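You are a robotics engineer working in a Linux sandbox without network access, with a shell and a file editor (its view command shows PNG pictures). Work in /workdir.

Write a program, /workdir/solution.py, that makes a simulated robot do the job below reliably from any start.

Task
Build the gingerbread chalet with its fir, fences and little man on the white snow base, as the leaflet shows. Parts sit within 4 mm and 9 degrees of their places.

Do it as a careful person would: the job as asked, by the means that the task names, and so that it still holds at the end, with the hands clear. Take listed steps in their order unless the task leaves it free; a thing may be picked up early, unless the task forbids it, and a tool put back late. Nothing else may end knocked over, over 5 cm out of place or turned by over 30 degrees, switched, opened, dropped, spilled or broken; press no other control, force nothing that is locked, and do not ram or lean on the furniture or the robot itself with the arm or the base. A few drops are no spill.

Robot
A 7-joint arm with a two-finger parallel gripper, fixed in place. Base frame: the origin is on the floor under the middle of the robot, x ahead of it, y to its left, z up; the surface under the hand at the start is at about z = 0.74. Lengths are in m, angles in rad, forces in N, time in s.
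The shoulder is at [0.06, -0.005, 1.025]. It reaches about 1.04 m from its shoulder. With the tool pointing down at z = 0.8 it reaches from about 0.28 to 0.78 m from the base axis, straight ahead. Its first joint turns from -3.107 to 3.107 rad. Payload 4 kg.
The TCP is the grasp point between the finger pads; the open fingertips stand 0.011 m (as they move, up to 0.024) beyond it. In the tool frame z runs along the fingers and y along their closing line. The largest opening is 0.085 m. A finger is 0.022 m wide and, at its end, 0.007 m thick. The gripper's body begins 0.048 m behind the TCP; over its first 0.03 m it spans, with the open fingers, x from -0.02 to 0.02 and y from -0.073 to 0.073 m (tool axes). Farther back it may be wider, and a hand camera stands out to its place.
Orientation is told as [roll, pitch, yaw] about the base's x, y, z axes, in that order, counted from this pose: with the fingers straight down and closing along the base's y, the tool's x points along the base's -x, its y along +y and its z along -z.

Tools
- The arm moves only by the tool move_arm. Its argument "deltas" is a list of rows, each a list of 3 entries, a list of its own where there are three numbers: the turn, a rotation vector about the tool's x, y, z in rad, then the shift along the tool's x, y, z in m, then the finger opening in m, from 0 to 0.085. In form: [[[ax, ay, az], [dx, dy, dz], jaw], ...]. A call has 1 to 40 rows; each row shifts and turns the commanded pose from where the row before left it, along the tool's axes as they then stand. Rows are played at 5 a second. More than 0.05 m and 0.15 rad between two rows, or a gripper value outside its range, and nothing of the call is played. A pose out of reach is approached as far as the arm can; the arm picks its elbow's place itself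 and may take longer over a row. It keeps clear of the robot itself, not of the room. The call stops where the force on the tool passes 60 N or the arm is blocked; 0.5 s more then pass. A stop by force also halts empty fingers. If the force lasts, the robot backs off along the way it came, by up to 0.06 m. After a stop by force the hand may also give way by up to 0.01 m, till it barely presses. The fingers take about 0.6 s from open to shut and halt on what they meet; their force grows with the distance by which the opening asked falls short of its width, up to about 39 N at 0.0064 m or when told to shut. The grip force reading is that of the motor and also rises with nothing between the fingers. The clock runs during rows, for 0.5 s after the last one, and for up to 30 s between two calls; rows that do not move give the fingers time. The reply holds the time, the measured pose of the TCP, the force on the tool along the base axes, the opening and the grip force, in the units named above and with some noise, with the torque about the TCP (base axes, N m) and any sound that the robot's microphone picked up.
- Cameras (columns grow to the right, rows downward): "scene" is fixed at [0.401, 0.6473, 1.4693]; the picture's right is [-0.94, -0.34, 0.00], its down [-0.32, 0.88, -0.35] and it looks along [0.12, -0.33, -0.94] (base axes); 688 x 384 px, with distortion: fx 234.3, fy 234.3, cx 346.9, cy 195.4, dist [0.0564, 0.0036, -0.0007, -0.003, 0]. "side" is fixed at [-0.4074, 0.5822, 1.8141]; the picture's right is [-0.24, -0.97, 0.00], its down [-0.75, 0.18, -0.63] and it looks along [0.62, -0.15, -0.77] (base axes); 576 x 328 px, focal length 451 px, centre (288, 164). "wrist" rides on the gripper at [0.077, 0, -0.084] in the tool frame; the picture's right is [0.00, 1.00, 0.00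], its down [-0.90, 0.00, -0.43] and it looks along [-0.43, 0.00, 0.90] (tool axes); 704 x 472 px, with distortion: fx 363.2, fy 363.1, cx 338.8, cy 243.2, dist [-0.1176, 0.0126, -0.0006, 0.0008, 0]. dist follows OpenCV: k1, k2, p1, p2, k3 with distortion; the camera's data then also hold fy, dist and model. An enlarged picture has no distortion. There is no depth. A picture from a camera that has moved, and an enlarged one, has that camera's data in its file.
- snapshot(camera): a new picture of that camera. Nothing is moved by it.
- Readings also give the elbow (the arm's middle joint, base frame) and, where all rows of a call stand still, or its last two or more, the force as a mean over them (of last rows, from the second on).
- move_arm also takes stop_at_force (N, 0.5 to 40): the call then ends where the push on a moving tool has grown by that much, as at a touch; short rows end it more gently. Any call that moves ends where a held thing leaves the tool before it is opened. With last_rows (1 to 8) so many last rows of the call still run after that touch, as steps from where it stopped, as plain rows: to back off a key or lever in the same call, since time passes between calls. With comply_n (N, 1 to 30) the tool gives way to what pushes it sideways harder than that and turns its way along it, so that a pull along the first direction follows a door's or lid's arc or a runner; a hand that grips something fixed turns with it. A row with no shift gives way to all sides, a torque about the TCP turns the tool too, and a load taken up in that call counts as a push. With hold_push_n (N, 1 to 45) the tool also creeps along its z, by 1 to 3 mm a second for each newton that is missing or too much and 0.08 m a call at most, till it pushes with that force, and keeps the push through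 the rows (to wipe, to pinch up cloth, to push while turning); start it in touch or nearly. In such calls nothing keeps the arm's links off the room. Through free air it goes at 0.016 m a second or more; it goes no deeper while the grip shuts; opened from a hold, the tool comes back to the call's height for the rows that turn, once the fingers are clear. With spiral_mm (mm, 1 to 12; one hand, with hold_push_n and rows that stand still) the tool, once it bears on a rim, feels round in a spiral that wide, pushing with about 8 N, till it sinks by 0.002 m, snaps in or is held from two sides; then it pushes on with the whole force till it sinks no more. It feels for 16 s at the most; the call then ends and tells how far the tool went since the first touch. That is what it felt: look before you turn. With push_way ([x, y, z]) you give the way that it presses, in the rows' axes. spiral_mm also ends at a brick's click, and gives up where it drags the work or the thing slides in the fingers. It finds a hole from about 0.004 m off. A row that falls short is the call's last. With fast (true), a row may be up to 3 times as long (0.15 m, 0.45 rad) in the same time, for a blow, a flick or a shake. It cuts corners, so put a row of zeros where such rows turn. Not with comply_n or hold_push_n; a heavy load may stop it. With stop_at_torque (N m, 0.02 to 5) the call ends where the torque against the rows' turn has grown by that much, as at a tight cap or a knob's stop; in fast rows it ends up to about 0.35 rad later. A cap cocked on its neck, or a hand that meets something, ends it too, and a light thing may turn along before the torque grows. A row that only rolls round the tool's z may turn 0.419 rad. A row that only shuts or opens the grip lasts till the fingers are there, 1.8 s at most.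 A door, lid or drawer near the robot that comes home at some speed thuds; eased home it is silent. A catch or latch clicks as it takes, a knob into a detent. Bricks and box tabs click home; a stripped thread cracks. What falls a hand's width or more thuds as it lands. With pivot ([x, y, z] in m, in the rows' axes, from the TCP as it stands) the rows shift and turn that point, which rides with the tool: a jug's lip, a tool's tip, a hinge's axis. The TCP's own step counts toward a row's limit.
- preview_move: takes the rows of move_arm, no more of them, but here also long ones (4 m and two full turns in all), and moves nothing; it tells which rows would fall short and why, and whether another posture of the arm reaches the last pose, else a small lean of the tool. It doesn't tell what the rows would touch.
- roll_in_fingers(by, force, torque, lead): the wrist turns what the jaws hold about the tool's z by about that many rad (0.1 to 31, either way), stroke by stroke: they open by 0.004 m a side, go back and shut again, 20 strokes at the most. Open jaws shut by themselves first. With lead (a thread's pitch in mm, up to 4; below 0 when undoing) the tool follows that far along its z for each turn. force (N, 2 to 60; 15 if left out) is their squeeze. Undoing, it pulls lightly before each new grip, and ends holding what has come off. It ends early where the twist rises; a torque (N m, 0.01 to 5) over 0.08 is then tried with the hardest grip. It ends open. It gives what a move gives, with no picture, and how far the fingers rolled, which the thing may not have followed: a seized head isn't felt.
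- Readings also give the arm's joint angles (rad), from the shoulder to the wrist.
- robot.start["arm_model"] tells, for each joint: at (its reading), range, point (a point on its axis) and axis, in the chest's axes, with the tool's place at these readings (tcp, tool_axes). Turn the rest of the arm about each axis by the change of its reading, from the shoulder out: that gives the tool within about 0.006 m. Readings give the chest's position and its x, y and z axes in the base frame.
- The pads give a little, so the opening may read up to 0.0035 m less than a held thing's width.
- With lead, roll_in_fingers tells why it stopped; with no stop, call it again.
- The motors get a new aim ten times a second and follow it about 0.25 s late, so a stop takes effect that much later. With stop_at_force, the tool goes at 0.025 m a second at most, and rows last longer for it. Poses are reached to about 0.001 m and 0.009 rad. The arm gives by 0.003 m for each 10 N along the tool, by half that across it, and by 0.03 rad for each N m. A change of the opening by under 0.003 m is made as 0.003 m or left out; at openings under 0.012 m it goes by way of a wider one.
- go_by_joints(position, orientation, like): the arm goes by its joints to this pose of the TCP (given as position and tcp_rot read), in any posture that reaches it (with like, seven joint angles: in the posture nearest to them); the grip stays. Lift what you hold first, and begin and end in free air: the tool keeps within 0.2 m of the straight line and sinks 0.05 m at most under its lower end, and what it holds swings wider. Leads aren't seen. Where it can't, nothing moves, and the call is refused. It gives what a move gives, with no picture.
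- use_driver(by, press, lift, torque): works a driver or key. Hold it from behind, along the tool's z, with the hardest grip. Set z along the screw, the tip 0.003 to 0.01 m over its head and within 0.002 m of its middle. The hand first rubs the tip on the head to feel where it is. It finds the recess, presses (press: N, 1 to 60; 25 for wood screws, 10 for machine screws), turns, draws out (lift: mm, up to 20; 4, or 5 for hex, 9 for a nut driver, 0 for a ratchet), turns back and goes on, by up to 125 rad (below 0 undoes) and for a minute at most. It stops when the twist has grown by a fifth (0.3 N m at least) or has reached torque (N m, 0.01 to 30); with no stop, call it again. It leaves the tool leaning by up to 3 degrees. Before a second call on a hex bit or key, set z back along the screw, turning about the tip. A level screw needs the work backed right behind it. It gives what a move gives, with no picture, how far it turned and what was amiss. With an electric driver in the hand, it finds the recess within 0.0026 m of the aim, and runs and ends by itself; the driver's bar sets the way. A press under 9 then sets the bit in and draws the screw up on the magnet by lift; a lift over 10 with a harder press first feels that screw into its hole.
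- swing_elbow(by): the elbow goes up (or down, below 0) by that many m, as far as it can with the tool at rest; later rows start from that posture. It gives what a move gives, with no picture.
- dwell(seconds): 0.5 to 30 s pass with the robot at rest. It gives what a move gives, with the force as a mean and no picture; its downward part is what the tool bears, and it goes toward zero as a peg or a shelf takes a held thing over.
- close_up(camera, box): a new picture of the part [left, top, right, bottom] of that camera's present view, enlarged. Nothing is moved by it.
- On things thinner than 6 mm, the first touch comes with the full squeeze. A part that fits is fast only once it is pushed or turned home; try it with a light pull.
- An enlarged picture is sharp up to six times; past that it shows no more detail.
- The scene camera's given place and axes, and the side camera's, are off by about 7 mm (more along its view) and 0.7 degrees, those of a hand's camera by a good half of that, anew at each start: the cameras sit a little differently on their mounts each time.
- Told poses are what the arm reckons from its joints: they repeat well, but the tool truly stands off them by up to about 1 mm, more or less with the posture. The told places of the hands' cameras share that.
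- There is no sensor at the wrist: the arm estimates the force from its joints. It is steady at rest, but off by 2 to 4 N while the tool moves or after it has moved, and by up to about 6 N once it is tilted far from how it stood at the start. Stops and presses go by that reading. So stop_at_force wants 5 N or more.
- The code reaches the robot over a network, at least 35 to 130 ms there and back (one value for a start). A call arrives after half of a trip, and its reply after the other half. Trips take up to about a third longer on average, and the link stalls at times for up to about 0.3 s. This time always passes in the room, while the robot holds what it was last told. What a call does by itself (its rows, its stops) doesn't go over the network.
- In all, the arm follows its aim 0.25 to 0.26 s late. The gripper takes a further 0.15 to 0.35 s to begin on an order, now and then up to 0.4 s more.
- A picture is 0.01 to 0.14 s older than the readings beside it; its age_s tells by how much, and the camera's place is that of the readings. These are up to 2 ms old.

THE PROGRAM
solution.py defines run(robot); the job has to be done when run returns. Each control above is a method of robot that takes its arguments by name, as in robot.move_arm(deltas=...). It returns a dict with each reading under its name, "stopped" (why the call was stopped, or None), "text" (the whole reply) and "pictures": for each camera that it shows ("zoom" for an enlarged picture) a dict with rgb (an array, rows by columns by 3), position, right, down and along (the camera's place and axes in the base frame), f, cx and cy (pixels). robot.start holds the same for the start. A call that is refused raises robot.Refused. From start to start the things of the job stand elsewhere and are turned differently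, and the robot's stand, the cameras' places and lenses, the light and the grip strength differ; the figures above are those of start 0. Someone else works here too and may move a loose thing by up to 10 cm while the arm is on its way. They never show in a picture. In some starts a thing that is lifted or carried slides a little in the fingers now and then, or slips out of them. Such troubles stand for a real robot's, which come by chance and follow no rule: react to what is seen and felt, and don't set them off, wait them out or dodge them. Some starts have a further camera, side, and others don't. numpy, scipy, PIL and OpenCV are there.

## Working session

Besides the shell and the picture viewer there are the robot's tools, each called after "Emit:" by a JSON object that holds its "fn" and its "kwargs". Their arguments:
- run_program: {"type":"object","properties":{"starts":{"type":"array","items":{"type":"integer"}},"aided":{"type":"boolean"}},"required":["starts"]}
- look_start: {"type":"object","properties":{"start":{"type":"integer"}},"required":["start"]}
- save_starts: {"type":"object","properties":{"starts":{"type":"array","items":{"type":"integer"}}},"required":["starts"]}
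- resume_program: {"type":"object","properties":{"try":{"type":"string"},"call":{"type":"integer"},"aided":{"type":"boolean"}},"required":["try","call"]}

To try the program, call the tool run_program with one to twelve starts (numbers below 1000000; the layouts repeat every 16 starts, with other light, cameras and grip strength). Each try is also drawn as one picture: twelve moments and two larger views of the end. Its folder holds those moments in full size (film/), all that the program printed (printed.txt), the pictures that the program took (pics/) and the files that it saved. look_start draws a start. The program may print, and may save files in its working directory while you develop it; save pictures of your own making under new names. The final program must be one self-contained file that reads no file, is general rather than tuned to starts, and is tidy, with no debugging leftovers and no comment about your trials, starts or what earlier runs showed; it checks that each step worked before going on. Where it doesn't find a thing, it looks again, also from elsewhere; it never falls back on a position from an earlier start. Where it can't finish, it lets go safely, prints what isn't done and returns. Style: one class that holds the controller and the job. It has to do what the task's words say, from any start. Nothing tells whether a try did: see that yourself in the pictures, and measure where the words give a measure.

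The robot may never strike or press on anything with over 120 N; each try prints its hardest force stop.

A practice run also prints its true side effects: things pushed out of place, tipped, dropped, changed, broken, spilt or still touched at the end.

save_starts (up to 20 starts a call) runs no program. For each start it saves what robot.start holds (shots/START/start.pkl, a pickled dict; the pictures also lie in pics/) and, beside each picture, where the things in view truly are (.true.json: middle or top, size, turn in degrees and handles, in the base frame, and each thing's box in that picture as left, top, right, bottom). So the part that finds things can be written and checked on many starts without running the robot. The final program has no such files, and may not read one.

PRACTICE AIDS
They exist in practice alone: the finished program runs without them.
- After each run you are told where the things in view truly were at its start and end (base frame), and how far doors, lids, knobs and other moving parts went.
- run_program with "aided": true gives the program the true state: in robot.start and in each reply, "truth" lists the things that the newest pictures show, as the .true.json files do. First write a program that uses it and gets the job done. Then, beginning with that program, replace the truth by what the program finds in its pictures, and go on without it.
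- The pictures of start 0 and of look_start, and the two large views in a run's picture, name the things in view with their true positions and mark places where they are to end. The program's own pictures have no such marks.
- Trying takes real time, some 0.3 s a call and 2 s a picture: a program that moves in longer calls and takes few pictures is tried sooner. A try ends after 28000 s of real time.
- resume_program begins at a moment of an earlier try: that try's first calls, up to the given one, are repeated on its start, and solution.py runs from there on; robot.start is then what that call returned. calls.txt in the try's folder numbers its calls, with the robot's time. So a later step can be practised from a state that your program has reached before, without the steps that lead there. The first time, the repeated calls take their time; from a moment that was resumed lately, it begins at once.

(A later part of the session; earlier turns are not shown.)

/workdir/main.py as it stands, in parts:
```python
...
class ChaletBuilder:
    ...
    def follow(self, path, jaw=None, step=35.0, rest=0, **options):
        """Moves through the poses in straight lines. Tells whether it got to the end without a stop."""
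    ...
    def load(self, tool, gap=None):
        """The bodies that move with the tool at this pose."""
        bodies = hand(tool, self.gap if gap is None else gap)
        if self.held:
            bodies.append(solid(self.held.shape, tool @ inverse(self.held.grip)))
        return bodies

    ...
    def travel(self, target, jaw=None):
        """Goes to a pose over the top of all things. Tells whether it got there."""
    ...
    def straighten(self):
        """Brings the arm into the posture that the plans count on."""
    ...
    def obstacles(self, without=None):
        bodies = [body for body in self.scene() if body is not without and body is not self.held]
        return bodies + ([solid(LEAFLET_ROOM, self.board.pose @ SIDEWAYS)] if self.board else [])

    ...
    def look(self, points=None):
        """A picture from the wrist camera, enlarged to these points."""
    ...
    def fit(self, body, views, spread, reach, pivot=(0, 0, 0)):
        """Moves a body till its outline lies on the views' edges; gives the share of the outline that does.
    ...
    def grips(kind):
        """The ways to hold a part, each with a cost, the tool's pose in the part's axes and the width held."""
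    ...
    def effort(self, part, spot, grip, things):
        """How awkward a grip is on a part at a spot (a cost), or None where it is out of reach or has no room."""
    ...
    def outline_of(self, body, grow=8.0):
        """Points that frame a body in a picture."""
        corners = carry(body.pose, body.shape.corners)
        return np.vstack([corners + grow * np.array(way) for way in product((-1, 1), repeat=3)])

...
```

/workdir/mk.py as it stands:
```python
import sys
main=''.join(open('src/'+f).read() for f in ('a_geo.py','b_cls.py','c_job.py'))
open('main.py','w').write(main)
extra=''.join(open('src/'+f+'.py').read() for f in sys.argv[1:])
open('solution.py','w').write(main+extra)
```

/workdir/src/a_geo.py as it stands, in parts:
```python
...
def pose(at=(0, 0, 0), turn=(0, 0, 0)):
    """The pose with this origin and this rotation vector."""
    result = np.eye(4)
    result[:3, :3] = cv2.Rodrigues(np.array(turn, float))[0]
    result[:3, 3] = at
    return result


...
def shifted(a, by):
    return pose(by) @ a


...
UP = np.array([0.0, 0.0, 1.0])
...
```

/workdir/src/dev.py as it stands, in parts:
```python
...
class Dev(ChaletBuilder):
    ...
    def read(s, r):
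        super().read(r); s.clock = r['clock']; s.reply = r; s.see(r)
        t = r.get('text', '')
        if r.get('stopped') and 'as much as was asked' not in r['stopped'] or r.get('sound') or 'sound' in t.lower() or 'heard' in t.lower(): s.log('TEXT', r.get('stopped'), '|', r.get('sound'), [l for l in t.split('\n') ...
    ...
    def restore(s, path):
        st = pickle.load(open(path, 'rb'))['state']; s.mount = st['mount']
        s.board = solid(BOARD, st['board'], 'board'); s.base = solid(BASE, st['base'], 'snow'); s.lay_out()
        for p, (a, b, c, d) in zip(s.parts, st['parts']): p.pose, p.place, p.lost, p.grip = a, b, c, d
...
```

```bash
cd /workdir; cat src/c_job.py; cat src/dev.py; cat src/exp1.py
```

```text
    # ------------------------------------------------------------------------------ planning

    @staticmethod
    def grips(kind):
        """The ways to hold a part, each with a cost, the tool's pose in the part's axes and the width held."""
        thickness = 2 * SHAPES[kind].high[2]
        tilts = np.radians(np.arange(-50, 51, 10))
        x_axis, y_axis, z_axis = np.eye(3)
        holds = []
        if kind == "candy":
            holds = [(abs(tilt), x_axis, (0, 0, 0), tilt, 4 - 7.5 * abs(np.sin(tilt)), 2 * CANDY_RADIUS)
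                     for tilt in tilts]
        for cost, spot, depths in FACE_GRIPS.get(kind, ()):
            holds += [(cost + 0.1 * k + abs(tilt), z_axis, (*spot, 0), tilt, depth, thickness)
                      for tilt in tilts for k, depth in enumerate(depths)]
        for cost, spot, width, depths in EDGE_GRIPS.get(kind, ()):
            holds += [(cost + 0.1 * k + abs(tilt), x_axis, (0, *spot), tilt, depth, width)
                      for tilt in tilts for k, depth in enumerate(depths)]
        if kind == "roof":
            for end, height, tilt in product((-1, 1), (25, 35, 48, 62), np.radians((25, 35, 45, 55, 65))):
                corner = max(7.5 * np.cos(tilt), 11 * np.cos(tilt) - 3.5 * np.sin(tilt))
                spot = (end * (47.8 + corner), height, 0)
                holds.append((0.6 + tilt + height / 200, z_axis, spot, -end * tilt, 0, thickness))
            holds += [(0.5 + abs(abs(tilt) - 0.7), y_axis, (0, 39, 0), tilt, 7, ROOF_WIDTH)
                      for tilt in tilts if abs(tilt) > 0.4]
        for (cost, closing, spot, tilt, depth, width), side in product(holds, (-1, 1)):
            way = pose(turn=closing * tilt)[:3, :3] @ -(z_axis if closing is y_axis else y_axis)
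            tool = frame(np.cross(side * closing, way), side * closing, way, spot + (depth - fingertip(width)) * way)
            askew = tool[2 if closing is y_axis else 1, 0] * (-0.3 if closing is y_axis else 1.5)
            yield Record(cost=cost + max(0.0, askew), tool=tool, width=width)

    @staticmethod
    def way_in(part, goal):
        """The direction from which a part comes to its goal, and the distance from which it must keep to it."""
        if goal.place is None:
            return UP, RAIL_HEIGHT
        way = goal.pose[:3, 2] if part.kind == "roof" else UP
        return way, dict(wall=76.0, upper_fir=76.0, roof=12.0, candy=0.0).get(part.kind, SLOT_DEPTH)

    def effort(self, part, spot, grip, things):
        """How awkward a grip is on a part at a spot (a cost), or None where it is out of reach or has no room."""
        tool, (way, entry) = spot.pose @ grip.tool, self.way_in(part, spot)
        lifted = [shifted(tool, way * by) for by in (entry / 2, entry + HOVER)]
        backed = [tool @ pose((0, 0, -by)) for by in (0, 20, BACK_OFF)]
        postures = []
        for end in (tool, lifted[-1], backed[-1]):
            postures.append(self.posture(end))
            if postures[-1] is None:
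                return None
        opened = min(WIDEST, grip.width + (TAKING_ROOM if spot.place is None else LEAVING_ROOM))
        room, itself = 4.5, [solid(part.shape, spot.pose)]
        for poses, gap, bodies in ((backed, opened, things + itself), (lifted, grip.width, things)):
            for end in poses:
                room = clearance(hand(end, gap), bodies, room)
                if room < 1.5:
                    return None
        strain = max(max(0.0, 0.5 - q[3]) + max(0.0, q[5] - 1.8) + max(0.0, abs(q[6]) - 2.6) for q in postures)
        return 0.1 * (4.5 - room) + 0.3 * strain + 0.005 * abs(postures[0][6])

    def stopovers(self, part):
        """The poses in which a part can be set down in an empty stand, to be gripped anew."""
        stances = [np.eye(4)]
        if part.kind == "roof":
            stances += [pose((side * 39, 58, 0), (0, 0, side * np.pi / 2)) for side in (-1, 1)]
        if part.kind == "candy":
            return []
        stands = [other.stand for other in self.parts if other is part or other.place is not None
                  and (part.kind, other.kind) == ("roof", "wall")]
        return [stand @ facing @ stance for stand, facing, stance in product(stands, (np.eye(4), ABOUT_FACE), stances)]

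    def plan(self, part, place):
        """The first leg of the easiest way to bring a part to its place, if need be by way of stands; or None."""
        things, grips = self.obstacles(part), sorted(self.grips(part.kind), key=lambda grip: grip.cost)
        places = [place, place @ ABOUT_FACE] if part.kind in TWO_FACED else [place]
        spots = [Record(pose=part.pose, place=None)]
        spots += [Record(pose=self.base.pose @ place, place=place) for place in places]
        goals = range(1, len(spots))
        spots += [Record(pose=where, place=None) for where in self.stopovers(part)]
        effort = lru_cache(None)(lambda spot, k: self.effort(part, spots[spot], grips[k], things))

        def leg(known, other):
            best = (np.inf, None)
            for k, grip in enumerate(grips):
                if grip.cost < best[0] and effort(known, k) is not None and effort(other, k) is not None:
                    best = min(best, (grip.cost + effort(known, k) + effort(other, k), k))
            return best

        onward = {goal: 0.0 for goal in goals}
        for _ in range(3):
            cost, k, spot = min((first + rest, k or 0, spot) for spot, rest in onward.items()
                                for first, k in [leg(0, spot)])
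            if cost < np.inf:
                return Record(cost=cost, grip=grips[k].tool, width=grips[k].width, goal=spots[spot])
            onward = {stop: min(2 + rest + leg(spot, stop)[0] for spot, rest in onward.items())
                      for stop in range(goals[-1] + 1, len(spots)) if stop not in onward}
            onward = {stop: rest for stop, rest in onward.items() if rest < np.inf}
            if not onward:
                break
        return None

    def best_order(self, parts, places):
        """The order of a step's places in which its parts are the easiest to put in."""
        def cost(order):
            poses, total = [part.pose for part in parts], 0.0
            for part, place in zip(parts, order):
                plan = self.plan(part, place)
                total += plan.cost if plan else 100.0
                part.pose = self.base.pose @ place
            for part, where in zip(parts, poses):
                part.pose = where
            return total

        return min((places, places[::-1]), key=cost) if len(places) > 1 else places

    # ------------------------------------------------------------------------------ handling

    def outline_of(self, body, grow=8.0):
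        """Points that frame a body in a picture."""
        corners = carry(body.pose, body.shape.corners)
        return np.vstack([corners + grow * np.array(way) for way in product((-1, 1), repeat=3)])

    def pick(self, part, plan):
        if not self.travel(part.pose @ plan.grip @ pose((0, 0, -BACK_OFF)), plan.width + 40):
            return False
        view = self.look(self.outline_of(part))
        spread = (2, 0.3, 2, 0.02, 0.02, 0) if part.kind != "candy" else (2, 0.5, 2, 0, 0.02, 0)
        support = self.fit(part, [view], spread, 7)
        take = part.pose @ plan.grip
        self.follow([take @ pose((0, 0, -BACK_OFF))], plan.width + TAKING_ROOM, rest=2)
        if not self.follow([take], step=10, stop_at_force=12):
            return False
        self.set_jaw(0)
        self.held, part.grip = part, inverse(part.pose) @ self.tool
        self.follow([shifted(self.aim, 25 * UP)], step=6)
        return True

    def aimed_at(self, goal):
        """The pose that a goal has now."""
        return goal.pose if goal.place is None else self.base.pose @ goal.place

    def study(self, part, goal, reach):
        """Looks at the held part and the base, and gives the tool's pose that has the part at its goal."""
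        part.pose = self.tool @ inverse(part.grip)
        there = solid(part.shape, self.aimed_at(goal))
        view = self.look(np.vstack([self.outline_of(part, 4), self.outline_of(there, 25)]))
        if goal.place is not None:
            self.fit(self.base, [view], (1.5, 1.5, 0.3, 0.001, 0.001, 0.01), reach)
        closing = np.argmax(abs(part.grip[:3, 1]))
        spread = np.array([1, 1, 1, 0.006, 0.006, 0.006])
        spread[[closing, closing + 3]] = 0.5, 0.015
        self.fit(part, [view], spread, 4, pivot=part.grip[:3, 3])
        part.grip = inverse(part.pose) @ self.tool
        return self.aimed_at(goal) @ part.grip

    def put(self, part, plan):
        goal = plan.goal
        way, entry = self.way_in(part, goal)
        if not self.travel(shifted(self.aimed_at(goal) @ part.grip, way * (entry + HOVER))):
            return False
        target = self.study(part, goal, 6)
        self.follow([shifted(target, way * (entry + 4))], step=8)
        target = self.study(part, goal, 2)
        height = entry + 2
        for attempt in range(12):
            aside = np.r_[self.random.normal(size=2) * min(0.12 * attempt, 0.6), 0]
            self.settle(shifted(target, way * height + aside))
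            self.follow([shifted(self.aim, -way * (height + 1.5 * (part.kind != "candy")))], step=1.2, stop_at_force=7)
            left = (self.tool[:3, 3] - target[:3, 3]) @ way
            if left < 2.5:
                break
            height = left + 2.5
        self.set_jaw(plan.width + LEAVING_ROOM)
        part.pose, part.place, self.held = self.aimed_at(goal), goal.place, None
        self.follow([self.aim @ pose((0, 0, -BACK_OFF))], step=12)
        view = self.look(self.outline_of(part))
        self.fit(part, [view], (1, 2, 1, 0.02, 0.01, 0.02), 6)
        return True

    def build(self):
        if not self.survey():
            print("Not done: the snow base and its board were not found.")
            return
        for kind, _, _, places in STEPS:
            parts = [part for part in self.parts if part.kind == kind]
            for part, place in zip(parts, self.best_order(parts, places)):
                for _ in range(3):
                    plan = self.plan(part, place)
                    if plan and self.pick(part, plan):
                        self.put(part, plan)
                    if part.place is not None:
                        break
        self.straighten()


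def run(robot):
    ChaletBuilder(robot).build()


import pickle, time, traceback
STOP_AFTER = None
def f1(v, n=1): return '[' + ' '.join(f'{x:.{n}f}' for x in np.ravel(v)) + ']'
def d6(a, b):
    d = difference(a, b); return f1(d[:3], 2) + f1(d[3:] * 1000, 0)
def overlay(c, body, view):
    im = np.ascontiguousarray(view.rgb[:, :, ::-1]); e = c.edges(body, view, 1.2)
    if e:
        ok = (e.strength[:, abs(np.linspace(-1, 1, 121) * e.span[0]) < max(.3, e.blur[0])].max(1) > .25)
        for (u, v), g in zip(project(view, e.points), ok):
            cv2.circle(im, (int(u * 16), int(v * 16)), 24, (0, 255, 0) if g else (255, 0, 255), -1, cv2.LINE_AA, 4)
    return im
class Dev(ChaletBuilder):
    def __init__(s, robot):
        s.f = open('log.txt', 'w'); s.nfit = s.nlook = 0; s.clock = 0; s.truth = {}; s.ncall = -1; s.t0 = time.time()
        super().__init__(robot)
    def log(s, *a): print(f'{s.clock:5.0f}', *a, file=s.f, flush=True)
    def read(s, r):
        super().read(r); s.clock = r['clock']; s.reply = r; s.see(r)
        t = r.get('text', '')
        if r.get('stopped') and 'as much as was asked' not in r['stopped'] or r.get('sound') or 'sound' in t.lower() or 'heard' in t.lower(): s.log('TEXT', r.get('stopped'), '|', r.get('sound'), [l for l in t.split('\n') if 'sound' in l.lower() or 'heard' in l.lower()])
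    def see(s, r):
        s.ncall += 1
        if r.get('truth'): s.truth = r['truth']
    def view_of(s, picture, where=None):
        v = ChaletBuilder.view_of(picture, where); v.rgb = np.asarray(picture['rgb']); return v
    def look(s, points=None):
        v = super().look(points); s.ncall += 1; s.nlook += 1; v.n = s.nlook
        cv2.imwrite(f'L{v.n:03d}.png', v.rgb[:, :, ::-1]); return v
    def follow(s, path, jaw=None, step=35.0, rest=0, **o):
        ok = super().follow(path, jaw, step, rest, **o)
        if not ok or step < 3 or not path or VERBOSE:
            s.log(f' mv c{s.ncall}', ok, f1(s.tool[:3, 3]), 'err', (f1(s.tool[:3, 3] - path[-1][:3, 3]) + f1(1000 * difference(path[-1], s.tool)[3:], 0)) if path else '', 'F', f1(s.force), f'gap {s.gap:.1f}', s.reply.get('finger_force'), o)
        return ok
    def state(s):
        return dict(board=s.board and s.board.pose, base=s.base and s.base.pose, parts=[(p.pose, p.place, p.lost, p.grip) for p in s.parts], rails=[r.pose for r in s.rails], mount=s.mount)
    def restore(s, path):
        st = pickle.load(open(path, 'rb'))['state']; s.mount = st['mount']
        s.board = solid(BOARD, st['board'], 'board'); s.base = solid(BASE, st['base'], 'snow'); s.lay_out()
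        for p, (a, b, c, d) in zip(s.parts, st['parts']): p.pose, p.place, p.lost, p.grip = a, b, c, d
    def fit(s, body, views, spread, reach, pivot=(0, 0, 0)):
        name = 'base' if body is s.base else 'board' if body is s.board else body.kind
        who = name if name in ('base', 'board') else [k for k, p in enumerate(s.parts) if p is body][0]
        s.nfit += 1; before = body.pose
        pickle.dump(dict(state=s.state(), who=who, spread=spread, reach=reach, pivot=pivot, views=[dict(n=v.n, pose=v.pose, focal=v.focal, centre=v.centre, tool=v.tool, gap=s.gap) for v in views]), open(f'F{s.nfit:03d}.pk', 'wb'))
        r = super().fit(body, views, spread, reach, pivot)
        n = sum(len(e.points) for e in (s.edges(body, v, 1.2) for v in views) if e)
        s.log(f'fit{s.nfit} L{[v.n for v in views]} {name}{"*" if body is s.held else ""} {r:.2f}/{n}', d6(before, body.pose))
        if views: cv2.imwrite(f'F{s.nfit:03d}.jpg', overlay(s, body, views[0]))
        return r
    def calibrate(s):
        m = s.mount; super().calibrate(); s.log('mount', d6(m, s.mount), 'base', f1(s.base.pose[:3, 3]))
    def settle(s, target, within=0.2, tries=5):
        n = s.ncall; super().settle(target, within, tries); s.log(' settle', s.ncall - n, f1(s.tool[:3, 3] - target[:3, 3]), f1(1000 * difference(target, s.tool)[3:], 0))
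    def pick(s, part, plan):
        g = plan.grip; s.log(f'PICK c{s.ncall}', part.kind, f1(g[:3, 3], 0), f1(g[:3, 2], 2), f1(g[:3, 0], 2), f'cost {plan.cost:.2f}', plan.goal.place is not None, f'real {time.time() - s.t0:.0f}')
        return super().pick(part, plan)
    def put(s, part, plan):
        s.log(f'PUT c{s.ncall}', part.kind); r = super().put(part, plan); s.log('PUT ->', r)
        if STOP_AFTER == part.kind: raise KeyboardInterrupt
        return r
VERBOSE = False
def run(robot):
    c = Dev(robot)
    try: c.build()
    except KeyboardInterrupt: pass
    except Exception: c.log(traceback.format_exc()); print(traceback.format_exc()[-600:])
    c.log('END', f'real {time.time() - c.t0:.0f}')

def run(robot):
    c = Dev(robot); c.restore('/workdir/runs/010_start0/F009.pk'); P = c.parts
    tests = {0: (0, .3, .6), 1: (1., 1.5), 2: (.6, 1.), 3: (2., 2.5), 5: (.5, 1), 8: (0, .5, 1.), 9: (.5, 1.5), 10: (.5, 1.), 4: (.3, 1.), 12: (.5, 1, 2), 7: (.5, 1)}
    for k, ds in tests.items():
        part = P[k]; things = c.obstacles(part)
        g = [g for g in sorted(c.grips(part.kind), key=lambda g: g.cost)[:30] if c.effort(part, Record(pose=part.pose, place=None), g, things) is not None]
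        if not g: c.log('no grip', part.kind); continue
        g = g[0]; take = part.pose @ g.tool
        c.travel(take @ pose((0, 0, -55)), g.width + 14); c.follow([take], step=15)
        for d in ds:
            c.follow([], g.width - d, rest=1); a = (c.gap, c.reply['finger_force'])
            c.follow([shifted(take, 20 * UP)], step=7, rest=10); b = (c.gap, c.reply['finger_force'], c.stopped)
            part.pose = c.tool @ inverse(g.tool); v = c.look(c.outline_of(part, 4))
            c.follow([shifted(take, -2 * UP)], step=3, rest=2); e = (round(c.gap, 1), c.reply['finger_force'], c.force[2], round(c.tool[2, 3] - take[2, 3], 1))
            c.follow([take]); part.pose = part.stand
            c.follow([], g.width + 14, rest=1)
            c.log('GRIP', part.kind, g.width, d, 'L', v.n, np.round(a, 1), b, e)
        c.follow([take @ pose((0, 0, -55))], step=20); c.look(c.outline_of(part))
```

```bash
cd /workdir; python3 - <<'E'
import re
s=open('src/dev.py').read()
s=s.replace("""        super().__init__(robot)
    def log""","""        if 'arm_model' not in robot.start or 'wrist' not in robot.start.get('pictures', {}):
            robot = Resumed(robot)
        super().__init__(robot)
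    def log""")
s=s.replace("class Dev(ChaletBuilder):","""class Resumed:
    def __init__(s, robot):
        first = pickle.load(open('/workdir/shots/0/start.pkl', 'rb'))
        print('resumed keys', sorted(robot.start))
        s.robot = robot; s.start = {**first, **robot.start, 'pictures': first['pictures']}
        s.wrist = robot.snapshot(camera='wrist'); s.start['pictures'] = {**first['pictures'], **s.wrist['pictures']}
    def __getattr__(s, n): return getattr(s.robot, n)
class Dev(ChaletBuilder):""")
open('src/dev.py','w').write(s)
E
python3 mk.py dev exp1; sed -n 36,42p runs/010_start0/calls.txt | cut -c1-200; grep -n "GRIP\|TEXT" runs/010_start0/log.txt | cut -c1-260 | head -20
```

```text
36 59.5 s move_arm
37 60.3 s move_arm
38 60.3 s close_up
39 61.9 s move_arm
40 65.3 s move_arm
41 66.5 s move_arm
42 66.6 s close_up
19:   90 TEXT stopped in row 5: the force on the tool changed by as much as was asked; the commanded pose now lies on the row's line, as far along as the tool got | clock: 89.8 position: [0.4161, 0.3586, 0.8687] tcp_rot: [-0.01, -0.007, -0.784] ft_force: [0.8,
22:   95 TEXT stopped in row 7: the force on the tool changed by as much as was asked; the commanded pose now lies on the row's line, as far along as the tool got | clock: 94.9 position: [0.4162, 0.3584, 0.8686] tcp_rot: [-0.011, -0.007, -0.792] ft_force: [0.7
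25:  102 TEXT stopped in row 7: the force on the tool changed by as much as was asked; the commanded pose now lies on the row's line, as far along as the tool got | clock: 101.5 position: [0.4158, 0.3585, 0.8686] tcp_rot: [-0.01, -0.007, -0.792] ft_force: [1.7
28:  108 TEXT stopped in row 7: the force on the tool changed by as much as was asked; the commanded pose now lies on the row's line, as far along as the tool got | clock: 108.1 position: [0.4154, 0.3586, 0.8687] tcp_rot: [-0.01, -0.007, -0.784] ft_force: [1.6
31:  112 TEXT stopped in row 6: the force on the tool changed by as much as was asked; the commanded pose now lies on the row's line, as far along as the tool got | clock: 111.5 position: [0.4161, 0.3589, 0.8686] tcp_rot: [-0.01, -0.005, -0.793] ft_force: [2.2
34:  118 TEXT stopped in row 7: the force on the tool changed by as much as was asked; the commanded pose now lies on the row's line, as far along as the tool got | clock: 118.2 position: [0.417, 0.3576, 0.8686] tcp_rot: [-0.007, -0.002, -0.784] ft_force: [-1.
37:  125 TEXT stopped in row 7: the force on the tool changed by as much as was asked; the commanded pose now lies on the row's line, as far along as the tool got | clock: 124.7 position: [0.4149, 0.3582, 0.8689] tcp_rot: [-0.014, -0.014, -0.789] ft_force: [0.
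40:  131 TEXT stopped in row 7: the force on the tool changed by as much as was asked; the commanded pose now lies on the row's line, as far along as the tool got | clock: 131.2 position: [0.4164, 0.3586, 0.8684] tcp_rot: [-0.011, -0.007, -0.791] ft_force: [0.
43:  138 TEXT stopped in row 7: the force on the tool changed by as much as was asked; the commanded pose now lies on the row's line, as far along as the tool got | clock: 137.8 position: [0.4161, 0.3591, 0.8685] tcp_rot: [-0.011, -0.009, -0.789] ft_force: [1.
46:  145 TEXT stopped in row 7: the force on the tool changed by as much as was asked; the commanded pose now lies on the row's line, as far along as the tool got | clock: 144.6 position: [0.4156, 0.358, 0.8685] tcp_rot: [-0.009, -0.008, -0.789] ft_force: [0.7
49:  147 TEXT stopped in row 7: the force on the tool changed by as much as was asked; the commanded pose now lies on the row's line, as far along as the tool got | clock: 147.3 position: [0.4164, 0.3585, 0.8684] tcp_rot: [-0.007, -0.008, -0.789] ft_force: [-0
52:  154 TEXT stopped in row 7: the force on the tool changed by as much as was asked; the commanded pose now lies on the row's line, as far along as the tool got | clock: 153.8 position: [0.4156, 0.3586, 0.8684] tcp_rot: [-0.007, -0.007, -0.789] ft_force: [1.
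66:  183 TEXT stopped in row 16: the force on the tool changed by as much as was asked; the commanded pose now lies on the row's line, as far along as the tool got | clock: 183.4 position: [0.4694, 0.4131, 0.8526] tcp_rot: [0.002, 0.003, -0.782] ft_force: [0.9
69:  187 TEXT stopped in row 6: the force on the tool changed by as much as was asked; the commanded pose now lies on the row's line, as far along as the tool got | clock: 186.8 position: [0.4697, 0.4133, 0.8526] tcp_rot: [0.003, 0.003, -0.782] ft_force: [1.7,
74:  196 TEXT stopped in row 6: the force on the tool changed by as much as was asked; the commanded pose now lies on the row's line, as far along as the tool got | clock: 195.8 position: [0.4689, 0.4127, 0.8525] tcp_rot: [0.011, 0.002, -0.78] ft_force: [1.6, 
77:  203 TEXT stopped in row 6: the force on the tool changed by as much as was asked; the commanded pose now lies on the row's line, as far along as the tool got | clock: 202.6 position: [0.4696, 0.4133, 0.8526] tcp_rot: [0.0, -0.002, -0.78] ft_force: [0.3, 1
80:  209 TEXT stopped in row 6: the force on the tool changed by as much as was asked; the commanded pose now lies on the row's line, as far along as the tool got | clock: 209.2 position: [0.47, 0.4142, 0.8526] tcp_rot: [-0.002, -0.002, -0.78] ft_force: [1.0, 
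83:  213 TEXT stopped in row 6: the force on the tool changed by as much as was asked; the commanded pose now lies on the row's line, as far along as the tool got | clock: 212.9 position: [0.4695, 0.4135, 0.8523] tcp_rot: [0.002, 0.0, -0.782] ft_force: [-0.1, 
97:  256 TEXT stopped in row 27: the force on the tool changed by as much as was asked; the commanded pose now lies on the row's line, as far along as the tool got | clock: 256.0 position: [0.413, 0.4163, 0.8178] tcp_rot: [0.0, -0.002, -2.356] ft_force: [0.0, 
111:  305 TEXT stopped in row 27: the force on the tool changed by as much as was asked; the commanded pose now lies on the row's line, as far along as the tool got | clock: 305.1 position: [0.469, 0.3604, 0.8187] tcp_rot: [-0.005, 0.002, -2.358] ft_force: [2.
```

Emit:
{"fn": "resume_program", "kwargs": {"try": "010_start0", "call": 38}}

```text
start 0: the program ran to its end; ended at 369 s after 196 calls; force stops 0; side effects: none; picture: runs/012_start0/film.png
truly, at the start (base frame, m): snow base middle [0.442, 0.343, 0.765], turned -45.0 degrees; gingerbread gable middle [0.322, 0.506, 0.805], turned -45.0 degrees; gingerbread wall middle [0.244, 0.428, 0.781], turned -45.0 degrees; gingerbread roof middle [0.223, 0.576, 0.791], turned -45.0 degrees; white chocolate fence middle [0.619, 0.095, 0.772], turned -45.0 degrees; gingerbread gable middle [0.361, 0.544, 0.805], turned -45.0 degrees; gingerbread wall middle [0.283, 0.467, 0.781], turned -45.0 degrees; gingerbread roof middle [0.265, 0.619, 0.791], turned -45.0 degrees; white chocolate fence middle [0.658, 0.134, 0.772], turned -45.0 degrees; candy stick middle [0.173, 0.527, 0.766], turned -116.0 degrees; chocolate door middle [0.697, 0.173, 0.779], turned -45.0 degrees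; fir half with a split top middle [0.594, 0.233, 0.79], turned -45.0 degrees; fir half with a split foot middle [0.633, 0.272, 0.799], turned -45.0 degrees; gingerbread man middle [0.534, 0.173, 0.787], turned -45.0 degrees; chalet board middle [0.435, 0.336, 0.752], turned -45.0 degrees
truly, at the end (base frame, m): snow base middle [0.442, 0.343, 0.765], turned -45.0 degrees; gingerbread gable middle [0.321, 0.505, 0.805], turned -45.0 degrees; gingerbread wall middle [0.245, 0.427, 0.781], turned -45.0 degrees; gingerbread roof middle [0.224, 0.576, 0.791], turned -45.0 degrees; white chocolate fence middle [0.619, 0.095, 0.772], turned -45.0 degrees; gingerbread gable middle [0.36, 0.545, 0.805], turned -45.0 degrees; gingerbread wall middle [0.283, 0.467, 0.781], turned -45.0 degrees; gingerbread roof middle [0.265, 0.619, 0.791], turned -45.0 degrees; white chocolate fence middle [0.658, 0.134, 0.772], turned -45.0 degrees; candy stick middle [0.173, 0.526, 0.767], turned -135.0 degrees; chocolate door middle [0.695, 0.174, 0.779], turned -45.0 degrees; fir half with a split top middle [0.594, 0.233, 0.79], turned -45.0 degrees; fir half with a split foot middle [0.633, 0.272, 0.799], turned -45.0 degrees; gingerbread man middle [0.534, 0.173, 0.787], turned -45.0 degrees; chalet board middle [0.435, 0.336, 0.752], turned -45.0 degrees; chalet leaflet middle [0.624, 0.587, 0.873], turned -51.0 degrees
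resumed keys ['0.81 times; it has an f, cx and cy of its own', 'arm_model', 'chest axes', 'chest position', 'clock', 'elbow', 'finger_force', 'finger_gap', 'ft_force', 'joint angles', 'pictures', 'position', 'stopped', 'tcp_rot', 'text', 'wrist_torque']
```

```bash
cd /workdir; grep "GRIP\|TEXT\|no grip" runs/012_start0/log.txt | cut -c1-220; ls runs/012_start0 | head -50 | tr '\n' ' '
```

```text
   77 GRIP gable 10.0 0 L 1 [9.9 0.1] (9.9, 0.0, None) (9.9, 0.1, np.float64(-1.2), np.float64(-2.5))
   86 GRIP gable 10.0 0.3 L 2 [9.9 0.1] (10.3, 0.0, None) (9.9, 0.1, np.float64(-1.6), np.float64(-2.7))
   95 GRIP gable 10.0 0.6 L 3 [9.7 4.1] (9.700000000000001, 3.3, None) (9.7, 4.0, np.float64(1.4), np.float64(-1.7))
  108 GRIP gable 10.0 1.0 L 5 [9.9 1.8] (9.9, 2.1, None) (9.7, 2.0, np.float64(0.3), np.float64(-3.1))
  117 GRIP gable 10.0 1.5 L 6 [ 8.7 17.9] (9.2, 17.8, None) (8.7, 18.0, np.float64(2.0), np.float64(-1.9))
  119 no grip wall
  135 GRIP wall 10.0 2.0 L 8 [ 8.5 17.9] (8.5, 16.8, None) (8.5, 17.5, np.float64(3.6), np.float64(-2.6))
  144 GRIP wall 10.0 2.5 L 9 [8.7 4.5] (8.7, 4.2, None) (8.7, 4.4, np.float64(1.9), np.float64(-3.1))
  160 GRIP roof 8.0 0.5 L 11 [8.  2.8] (8.0, 2.4, None) (8.0, 2.9, np.float64(-0.5), np.float64(-4.0))
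  169 GRIP roof 8.0 1 L 12 [8.  0.9] (8.0, 1.6, None) (8.0, 1.7, np.float64(-0.6), np.float64(-5.2))
  188 GRIP lower_fir 8.0 0 L 14 [8.  1.1] (8.0, 0.9, None) (8.0, 1.0, np.float64(0.4), np.float64(-1.8))
  197 GRIP lower_fir 8.0 0.5 L 15 [8. 0.] (8.0, 0.1, None) (8.0, 0.1, np.float64(-0.8), np.float64(-2.3))
  206 GRIP lower_fir 8.0 1.0 L 16 [8.  7.1] (8.0, 7.1, None) (8.0, 6.5, np.float64(3.2), np.float64(-0.3))
  219 GRIP upper_fir 8.0 0.5 L 18 [8.  1.2] (8.0, 0.5, None) (8.0, 0.5, np.float64(0.3), np.float64(-2.6))
  228 GRIP upper_fir 8.0 1.5 L 19 [8.  5.3] (8.0, 6.7, None) (8.0, 5.9, np.float64(2.1), np.float64(-0.9))
  246 GRIP fence 8.0 0.5 L 21 [8.  2.2] (8.0, 2.3, None) (8.0, 2.3, np.float64(1.5), np.float64(-3.1))
  257 GRIP fence 8.0 1.0 L 22 [8.  0.9] (8.0, 1.1, None) (8.0, 0.0, np.float64(-0.2), np.float64(-4.6))
  283 GRIP door 28 0.3 L 24 [28.1  0.1] (28.1, 0.8, None) (28.1, 0.9, np.float64(-1.5), np.float64(-5.5))
  292 GRIP door 28 1.0 L 25 [28.1  2.8] (28.1, 2.7, None) (28.1, 3.5, np.float64(1.2), np.float64(-4.3))
  316 GRIP man 8.0 0.5 L 27 [8.  1.3] (8.0, 1.8, None) (8.0, 1.7, np.float64(-0.4), np.float64(-2.0))
  325 GRIP man 8.0 1 L 28 [8.  0.8] (8.0, 0.5, None) (8.0, 1.1, np.float64(-0.6), np.float64(-2.6))
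  334 GRIP man 8.0 2 L 29 [7.6 5.5] (7.6, 5.5, None) (7.6, 5.7, np.float64(3.3), np.float64(-1.2))
  359 GRIP candy 13.0 0.5 L 31 [12.9  1.5] (13.100000000000001, 1.8, None) (12.9, 1.5, np.float64(0.2), np.float64(-3.0))
  368 GRIP candy 13.0 1 L 32 [12.9  2.9] (12.9, 2.5, None) (12.9, 3.1, np.float64(0.8), np.float64(-2.5))
L001.png L002.png L003.png L004.png L005.png L006.png L007.png L008.png L009.png L010.png L011.png L012.png L013.png L014.png L015.png L016.png L017.png L018.png L019.png L020.png L021.png L022.png L023.png L024.png L025.png L026.png L027.png L028.png L029.png L030.png L031.png L032.png L033.png calls.txt film film.png log.txt pics printed.txt solution.py 
```

```bash
cd /workdir; cat mont.py; python3 mont.py v/g1.png 6 330 runs/012_start0/L0{01,02,03,04,05,06,07,08,09,10,11,12,13,14,15,16,17,18}.png; python3 mont.py v/g2.png 6 330 runs/012_start0/L0{19,20,21,22,23,24,25,26,27,28,29,30,31,32,33}.png; grep -v "GRIP" runs/012_start0/log.txt | head -40 | cut -c1-200
```

```text
import cv2,numpy as np,sys
def mont(ims,cols,w=None):
    if w: ims=[cv2.resize(i,(w,int(i.shape[0]*w/i.shape[1])),interpolation=cv2.INTER_AREA if w<i.shape[1] else cv2.INTER_CUBIC) for i in ims]
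    H=max(i.shape[0] for i in ims);W=max(i.shape[1] for i in ims)
    rows=(len(ims)+cols-1)//cols
    o=np.zeros((rows*H,cols*W,3),np.uint8)
    for k,i in enumerate(ims):
        o[k//cols*H:k//cols*H+i.shape[0],k%cols*W:k%cols*W+i.shape[1]]=i
    return o
if __name__=='__main__':
    out,cols,w=sys.argv[1],int(sys.argv[2]),int(sys.argv[3])
    ims=[]
    for f in sys.argv[4:]:
        i=cv2.imread(f); cv2.putText(i,f[-28:],(5,15),0,.5,(0,255,255),1); ims.append(i)
    cv2.imwrite(out,mont(ims,cols,w or None))
   69  mv c5 True [320.7 507.2 838.5] err  F [1.2 0.4 -0.5] gap 9.9 0.1 {}
   77  mv c10 True [321.4 507.3 837.5] err  F [1.3 0.1 -1.4] gap 23.9 0.0 {}
   78  mv c11 True [321.4 507.3 837.5] err  F [1.4 -0.1 -1.4] gap 9.9 0.1 {}
   86  mv c16 True [321.3 507.0 837.4] err  F [-0.2 0.0 -0.9] gap 24.4 0.0 {}
   87  mv c17 True [321.3 507.1 837.4] err  F [-0.3 0.2 -0.7] gap 9.7 4.1 {}
   95  mv c22 True [320.6 507.4 836.8] err  F [1.0 0.1 -2.0] gap 24.4 0.0 {}
  100  mv c27 True [360.4 546.0 837.3] err  F [0.2 0.3 -1.2] gap 9.9 1.8 {}
  108  mv c32 True [359.9 546.1 836.8] err  F [0.6 -0.4 -2.5] gap 23.7 0.2 {}
  110  mv c33 True [360.0 546.2 836.8] err  F [0.7 -0.2 -2.4] gap 8.7 17.9 {}
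  117  mv c38 True [360.0 546.4 836.7] err  F [0.8 0.6 -1.4] gap 24.4 0.1 {}
  119 no grip wall
  127  mv c45 True [242.5 429.8 802.0] err  F [0.2 1.2 -1.1] gap 8.5 17.9 {}
  135  mv c50 True [243.1 429.7 801.9] err  F [0.4 1.0 -0.7] gap 23.7 0.0 {}
  136  mv c51 True [243.2 429.7 801.9] err  F [0.2 0.9 -1.2] gap 8.7 4.5 {}
  144  mv c56 True [243.0 429.5 801.5] err  F [0.4 -0.8 -1.9] gap 24.4 0.1 {}
  152  mv c63 True [222.2 577.9 828.2] err  F [0.3 0.4 -0.6] gap 8.0 2.8 {}
  160  mv c68 True [222.4 578.0 827.1] err  F [1.7 0.7 -2.9] gap 21.6 0.1 {}
  162  mv c69 True [222.4 578.0 827.0] err  F [1.8 0.8 -2.9] gap 8.0 0.9 {}
  169  mv c74 True [222.5 578.2 827.5] err  F [0.2 1.4 -0.8] gap 22.1 0.1 {}
  178  mv c79 False [592.8 234.7 864.9] err [-0.6 0.8 -4.7][2 -0 -3] F [2.1 0.4 -1.4] gap 21.6 0.1 {'stop_at_force': 25}
  181  mv c81 True [593.7 234.0 814.9] err  F [-0.7 0.4 -1.8] gap 8.0 1.1 {}
  188  mv c86 True [593.7 234.0 814.6] err  F [0.7 -0.2 -1.3] gap 22.1 0.0 {}
  189  mv c87 True [593.7 234.0 814.6] err  F [0.6 -0.1 -1.2] gap 8.0 0.0 {}
  197  mv c92 True [593.6 234.7 814.3] err  F [0.9 -1.0 -0.7] gap 22.1 0.0 {}
  198  mv c93 True [593.7 234.8 814.3] err  F [0.9 -1.0 -0.8] gap 8.0 7.1 {}
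  206  mv c98 True [593.2 234.4 814.1] err  F [1.1 0.3 -0.7] gap 22.1 0.1 {}
  211  mv c103 True [632.3 272.7 854.9] err  F [-0.1 0.2 -1.7] gap 8.0 1.2 {}
  219  mv c108 True [632.6 273.5 854.8] err  F [0.2 -0.5 -1.0] gap 22.1 0.0 {}
  220  mv c109 True [632.6 273.5 854.8] err  F [0.3 -0.6 -0.8] gap 8.0 5.3 {}
  228  mv c114 True [632.6 273.3 854.6] err  F [0.2 1.2 -1.3] gap 21.6 0.0 {}
  238  mv c121 True [618.0 96.6 794.8] err  F [1.3 -1.0 -1.1] gap 8.0 2.2 {}
  246  mv c126 True [618.0 96.6 793.8] err  F [-0.4 -0.5 -1.4] gap 21.6 0.0 {}
  247  mv c127 True [618.0 96.6 793.8] err  F [-0.5 -0.4 -1.4] gap 8.0 0.9 {}
  257  mv c132 True [618.1 96.8 794.3] err  F [1.2 0.1 -1.1] gap 21.6 0.0 {}
  275  mv c140 True [693.2 171.1 796.6] err  F [1.9 -0.8 -1.8] gap 28.1 0.1 {}
  283  mv c145 True [693.1 171.3 796.4] err  F [0.6 -0.5 -2.2] gap 42.1 0.1 {}
  284  mv c146 True [693.1 171.3 796.4] err  F [0.5 -0.4 -2.2] gap 28.1 2.8 {}
  291  mv c150 False [692.5 171.4 795.6] err [-0.5 0.6 -4.2][-2 2 6] F [0.1 -0.7 -1.0] gap 28.1 2.7 {}
  292  mv c151 True [692.6 171.5 795.9] err  F [0.1 -0.7 -0.8] gap 41.6 0.0 {}
  309  mv c158 True [533.1 172.9 810.1] err  F [1.0 0.1 -1.5] gap 8.0 1.3 {}
```

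View /workdir/v/g1.png

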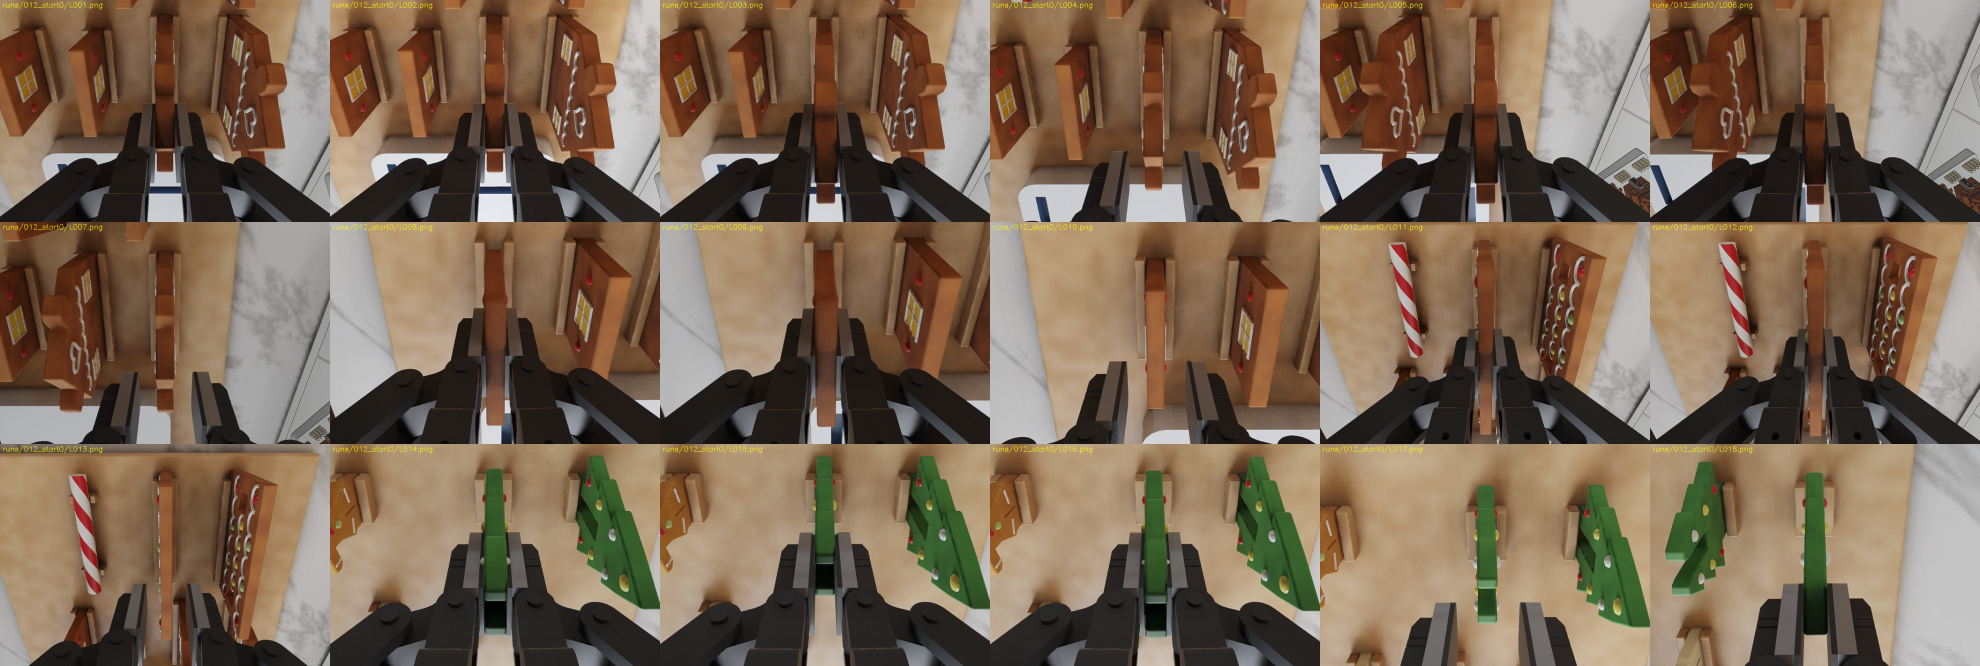

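```bash
cd /workdir; cat > src/exp1.py <<'E'

def run(robot):
    c = Dev(robot); c.restore('/workdir/runs/010_start0/F009.pk'); P = c.parts
    c.straighten()
    log = c.log; c.log = lambda *a: None if 'mv' in a[0] else log(*a)
    def ask(j, rest=1):
        c.follow([], j, rest=rest); return f"{j:.1f}>{c.gap:.1f}/{c.reply['finger_force']:.1f}"
    for j in (6, 7, 7.2, 7.4, 7.6, 8, 9, 9.2, 9.4, 12, 27):
        out = []
        for k in range(3):
            ask(j + 10 + k); out.append(ask(j))
        log('EMPTY', *out)
    ask(20); log('EMPTY small', *[ask(j) for j in (9.6, 9.4, 9.2, 9.0, 8.8, 8.6, 8.0, 7.5, 7.3, 7.1, 7.3)])
    ask(40); log('EMPTY small', *[ask(j) for j in (28, 27.8, 27, 26.4, 26)])
    for k in (0, 5, 8, 12, 4):
        part = P[k]; things = c.obstacles(part)
        g = [g for g in sorted(c.grips(part.kind), key=lambda g: g.cost)[:30] if c.effort(part, Record(pose=part.pose, place=None), g, things) is not None][0]
        take = part.pose @ g.tool
        c.travel(take @ pose((0, 0, -55)), g.width + 14)
        v = c.look(c.outline_of(part)); c.fit(part, [v], (2, 0.3, 2, 0.02, 0.02, 0), 7); take = part.pose @ g.tool
        c.follow([take], step=15)
        for d in (0.4, 0.6, 0.8, 1.0, 1.2):
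            out = []
            for n in range(4):
                ask(g.width + 6 + n); out.append(ask(g.width - d))
                if n == 0: out.append('(' + ask(g.width - d, 5) + ')')
            log('GRIP', part.kind, d, *out)
        for n in range(12):
            ask(g.width + 6); a = ask(g.width - 0.6 - 0.05 * n)
            if c.reply['finger_force'] > 3.5: break
        out = []
        c.follow([shifted(take, UP)], rest=2)
        for dz in range(0, -8, -1):
            c.follow([shifted(take, dz * UP)], rest=2); out.append(f"{c.tool[2, 3] - take[2, 3]:.1f}:{c.force[2]:.1f}/{c.reply['finger_force']:.1f}")
        log('PUSH', part.kind, a, *out)
        ask(g.width + 14)
        c.follow([take @ pose((0, 0, -55))], step=20)
E
python3 mk.py dev exp1
```

```text
(no output)
```

Emit:
{"fn": "resume_program", "kwargs": {"try": "010_start0", "call": 38}}

```text
start 0: the program ran to its end; ended at 654 s after 504 calls; force stops 0; side effects: chalet fir low broken; picture: runs/013_start0/film.png
truly, at the start (base frame, m): snow base middle [0.442, 0.343, 0.765], turned -45.0 degrees; gingerbread gable middle [0.322, 0.506, 0.805], turned -45.0 degrees; gingerbread wall middle [0.244, 0.428, 0.781], turned -45.0 degrees; gingerbread roof middle [0.223, 0.576, 0.791], turned -45.0 degrees; white chocolate fence middle [0.619, 0.095, 0.772], turned -45.0 degrees; gingerbread gable middle [0.361, 0.544, 0.805], turned -45.0 degrees; gingerbread wall middle [0.283, 0.467, 0.781], turned -45.0 degrees; gingerbread roof middle [0.265, 0.619, 0.791], turned -45.0 degrees; white chocolate fence middle [0.658, 0.134, 0.772], turned -45.0 degrees; candy stick middle [0.173, 0.527, 0.766], turned -116.0 degrees; chocolate door middle [0.697, 0.173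, 0.779], turned -45.0 degrees; fir half with a split top middle [0.594, 0.233, 0.79], turned -45.0 degrees; fir half with a split foot middle [0.633, 0.272, 0.799], turned -45.0 degrees; gingerbread man middle [0.534, 0.173, 0.787], turned -45.0 degrees; chalet board middle [0.435, 0.336, 0.752], turned -45.0 degrees
truly, at the end (base frame, m): snow base middle [0.442, 0.343, 0.765], turned -45.0 degrees; gingerbread gable middle [0.322, 0.505, 0.805], turned -45.0 degrees; gingerbread wall middle [0.244, 0.428, 0.781], turned -45.0 degrees; gingerbread roof middle [0.223, 0.576, 0.791], turned -45.0 degrees; white chocolate fence middle [0.619, 0.095, 0.772], turned -45.0 degrees; gingerbread gable middle [0.361, 0.544, 0.805], turned -45.0 degrees; gingerbread wall middle [0.283, 0.467, 0.781], turned -45.0 degrees; gingerbread roof middle [0.265, 0.619, 0.791], turned -45.0 degrees; white chocolate fence middle [0.658, 0.134, 0.772], turned -45.0 degrees; candy stick middle [0.173, 0.527, 0.766], turned -123.0 degrees; chocolate door middle [0.696, 0.173, 0.779], turned -45.0 degrees; fir half with a split top middle [10.434, 21.388, -59.962], turned -45.0 degrees; fir half with a split foot middle [0.633, 0.272, 0.799], turned -45.0 degrees; gingerbread man middle [0.533, 0.173, 0.787], turned -45.0 degrees; chalet board middle [0.435, 0.336, 0.752], turned -45.0 degrees; chalet leaflet middle [0.624, 0.587, 0.873], turned -51.0 degrees
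resumed keys ['0.81 times; it has an f, cx and cy of its own', 'arm_model', 'chest axes', 'chest position', 'clock', 'elbow', 'finger_force', 'finger_gap', 'ft_force', 'joint angles', 'pictures', 'position', 'stopped', 'tcp_rot', 'text', 'wrist_torque']
```

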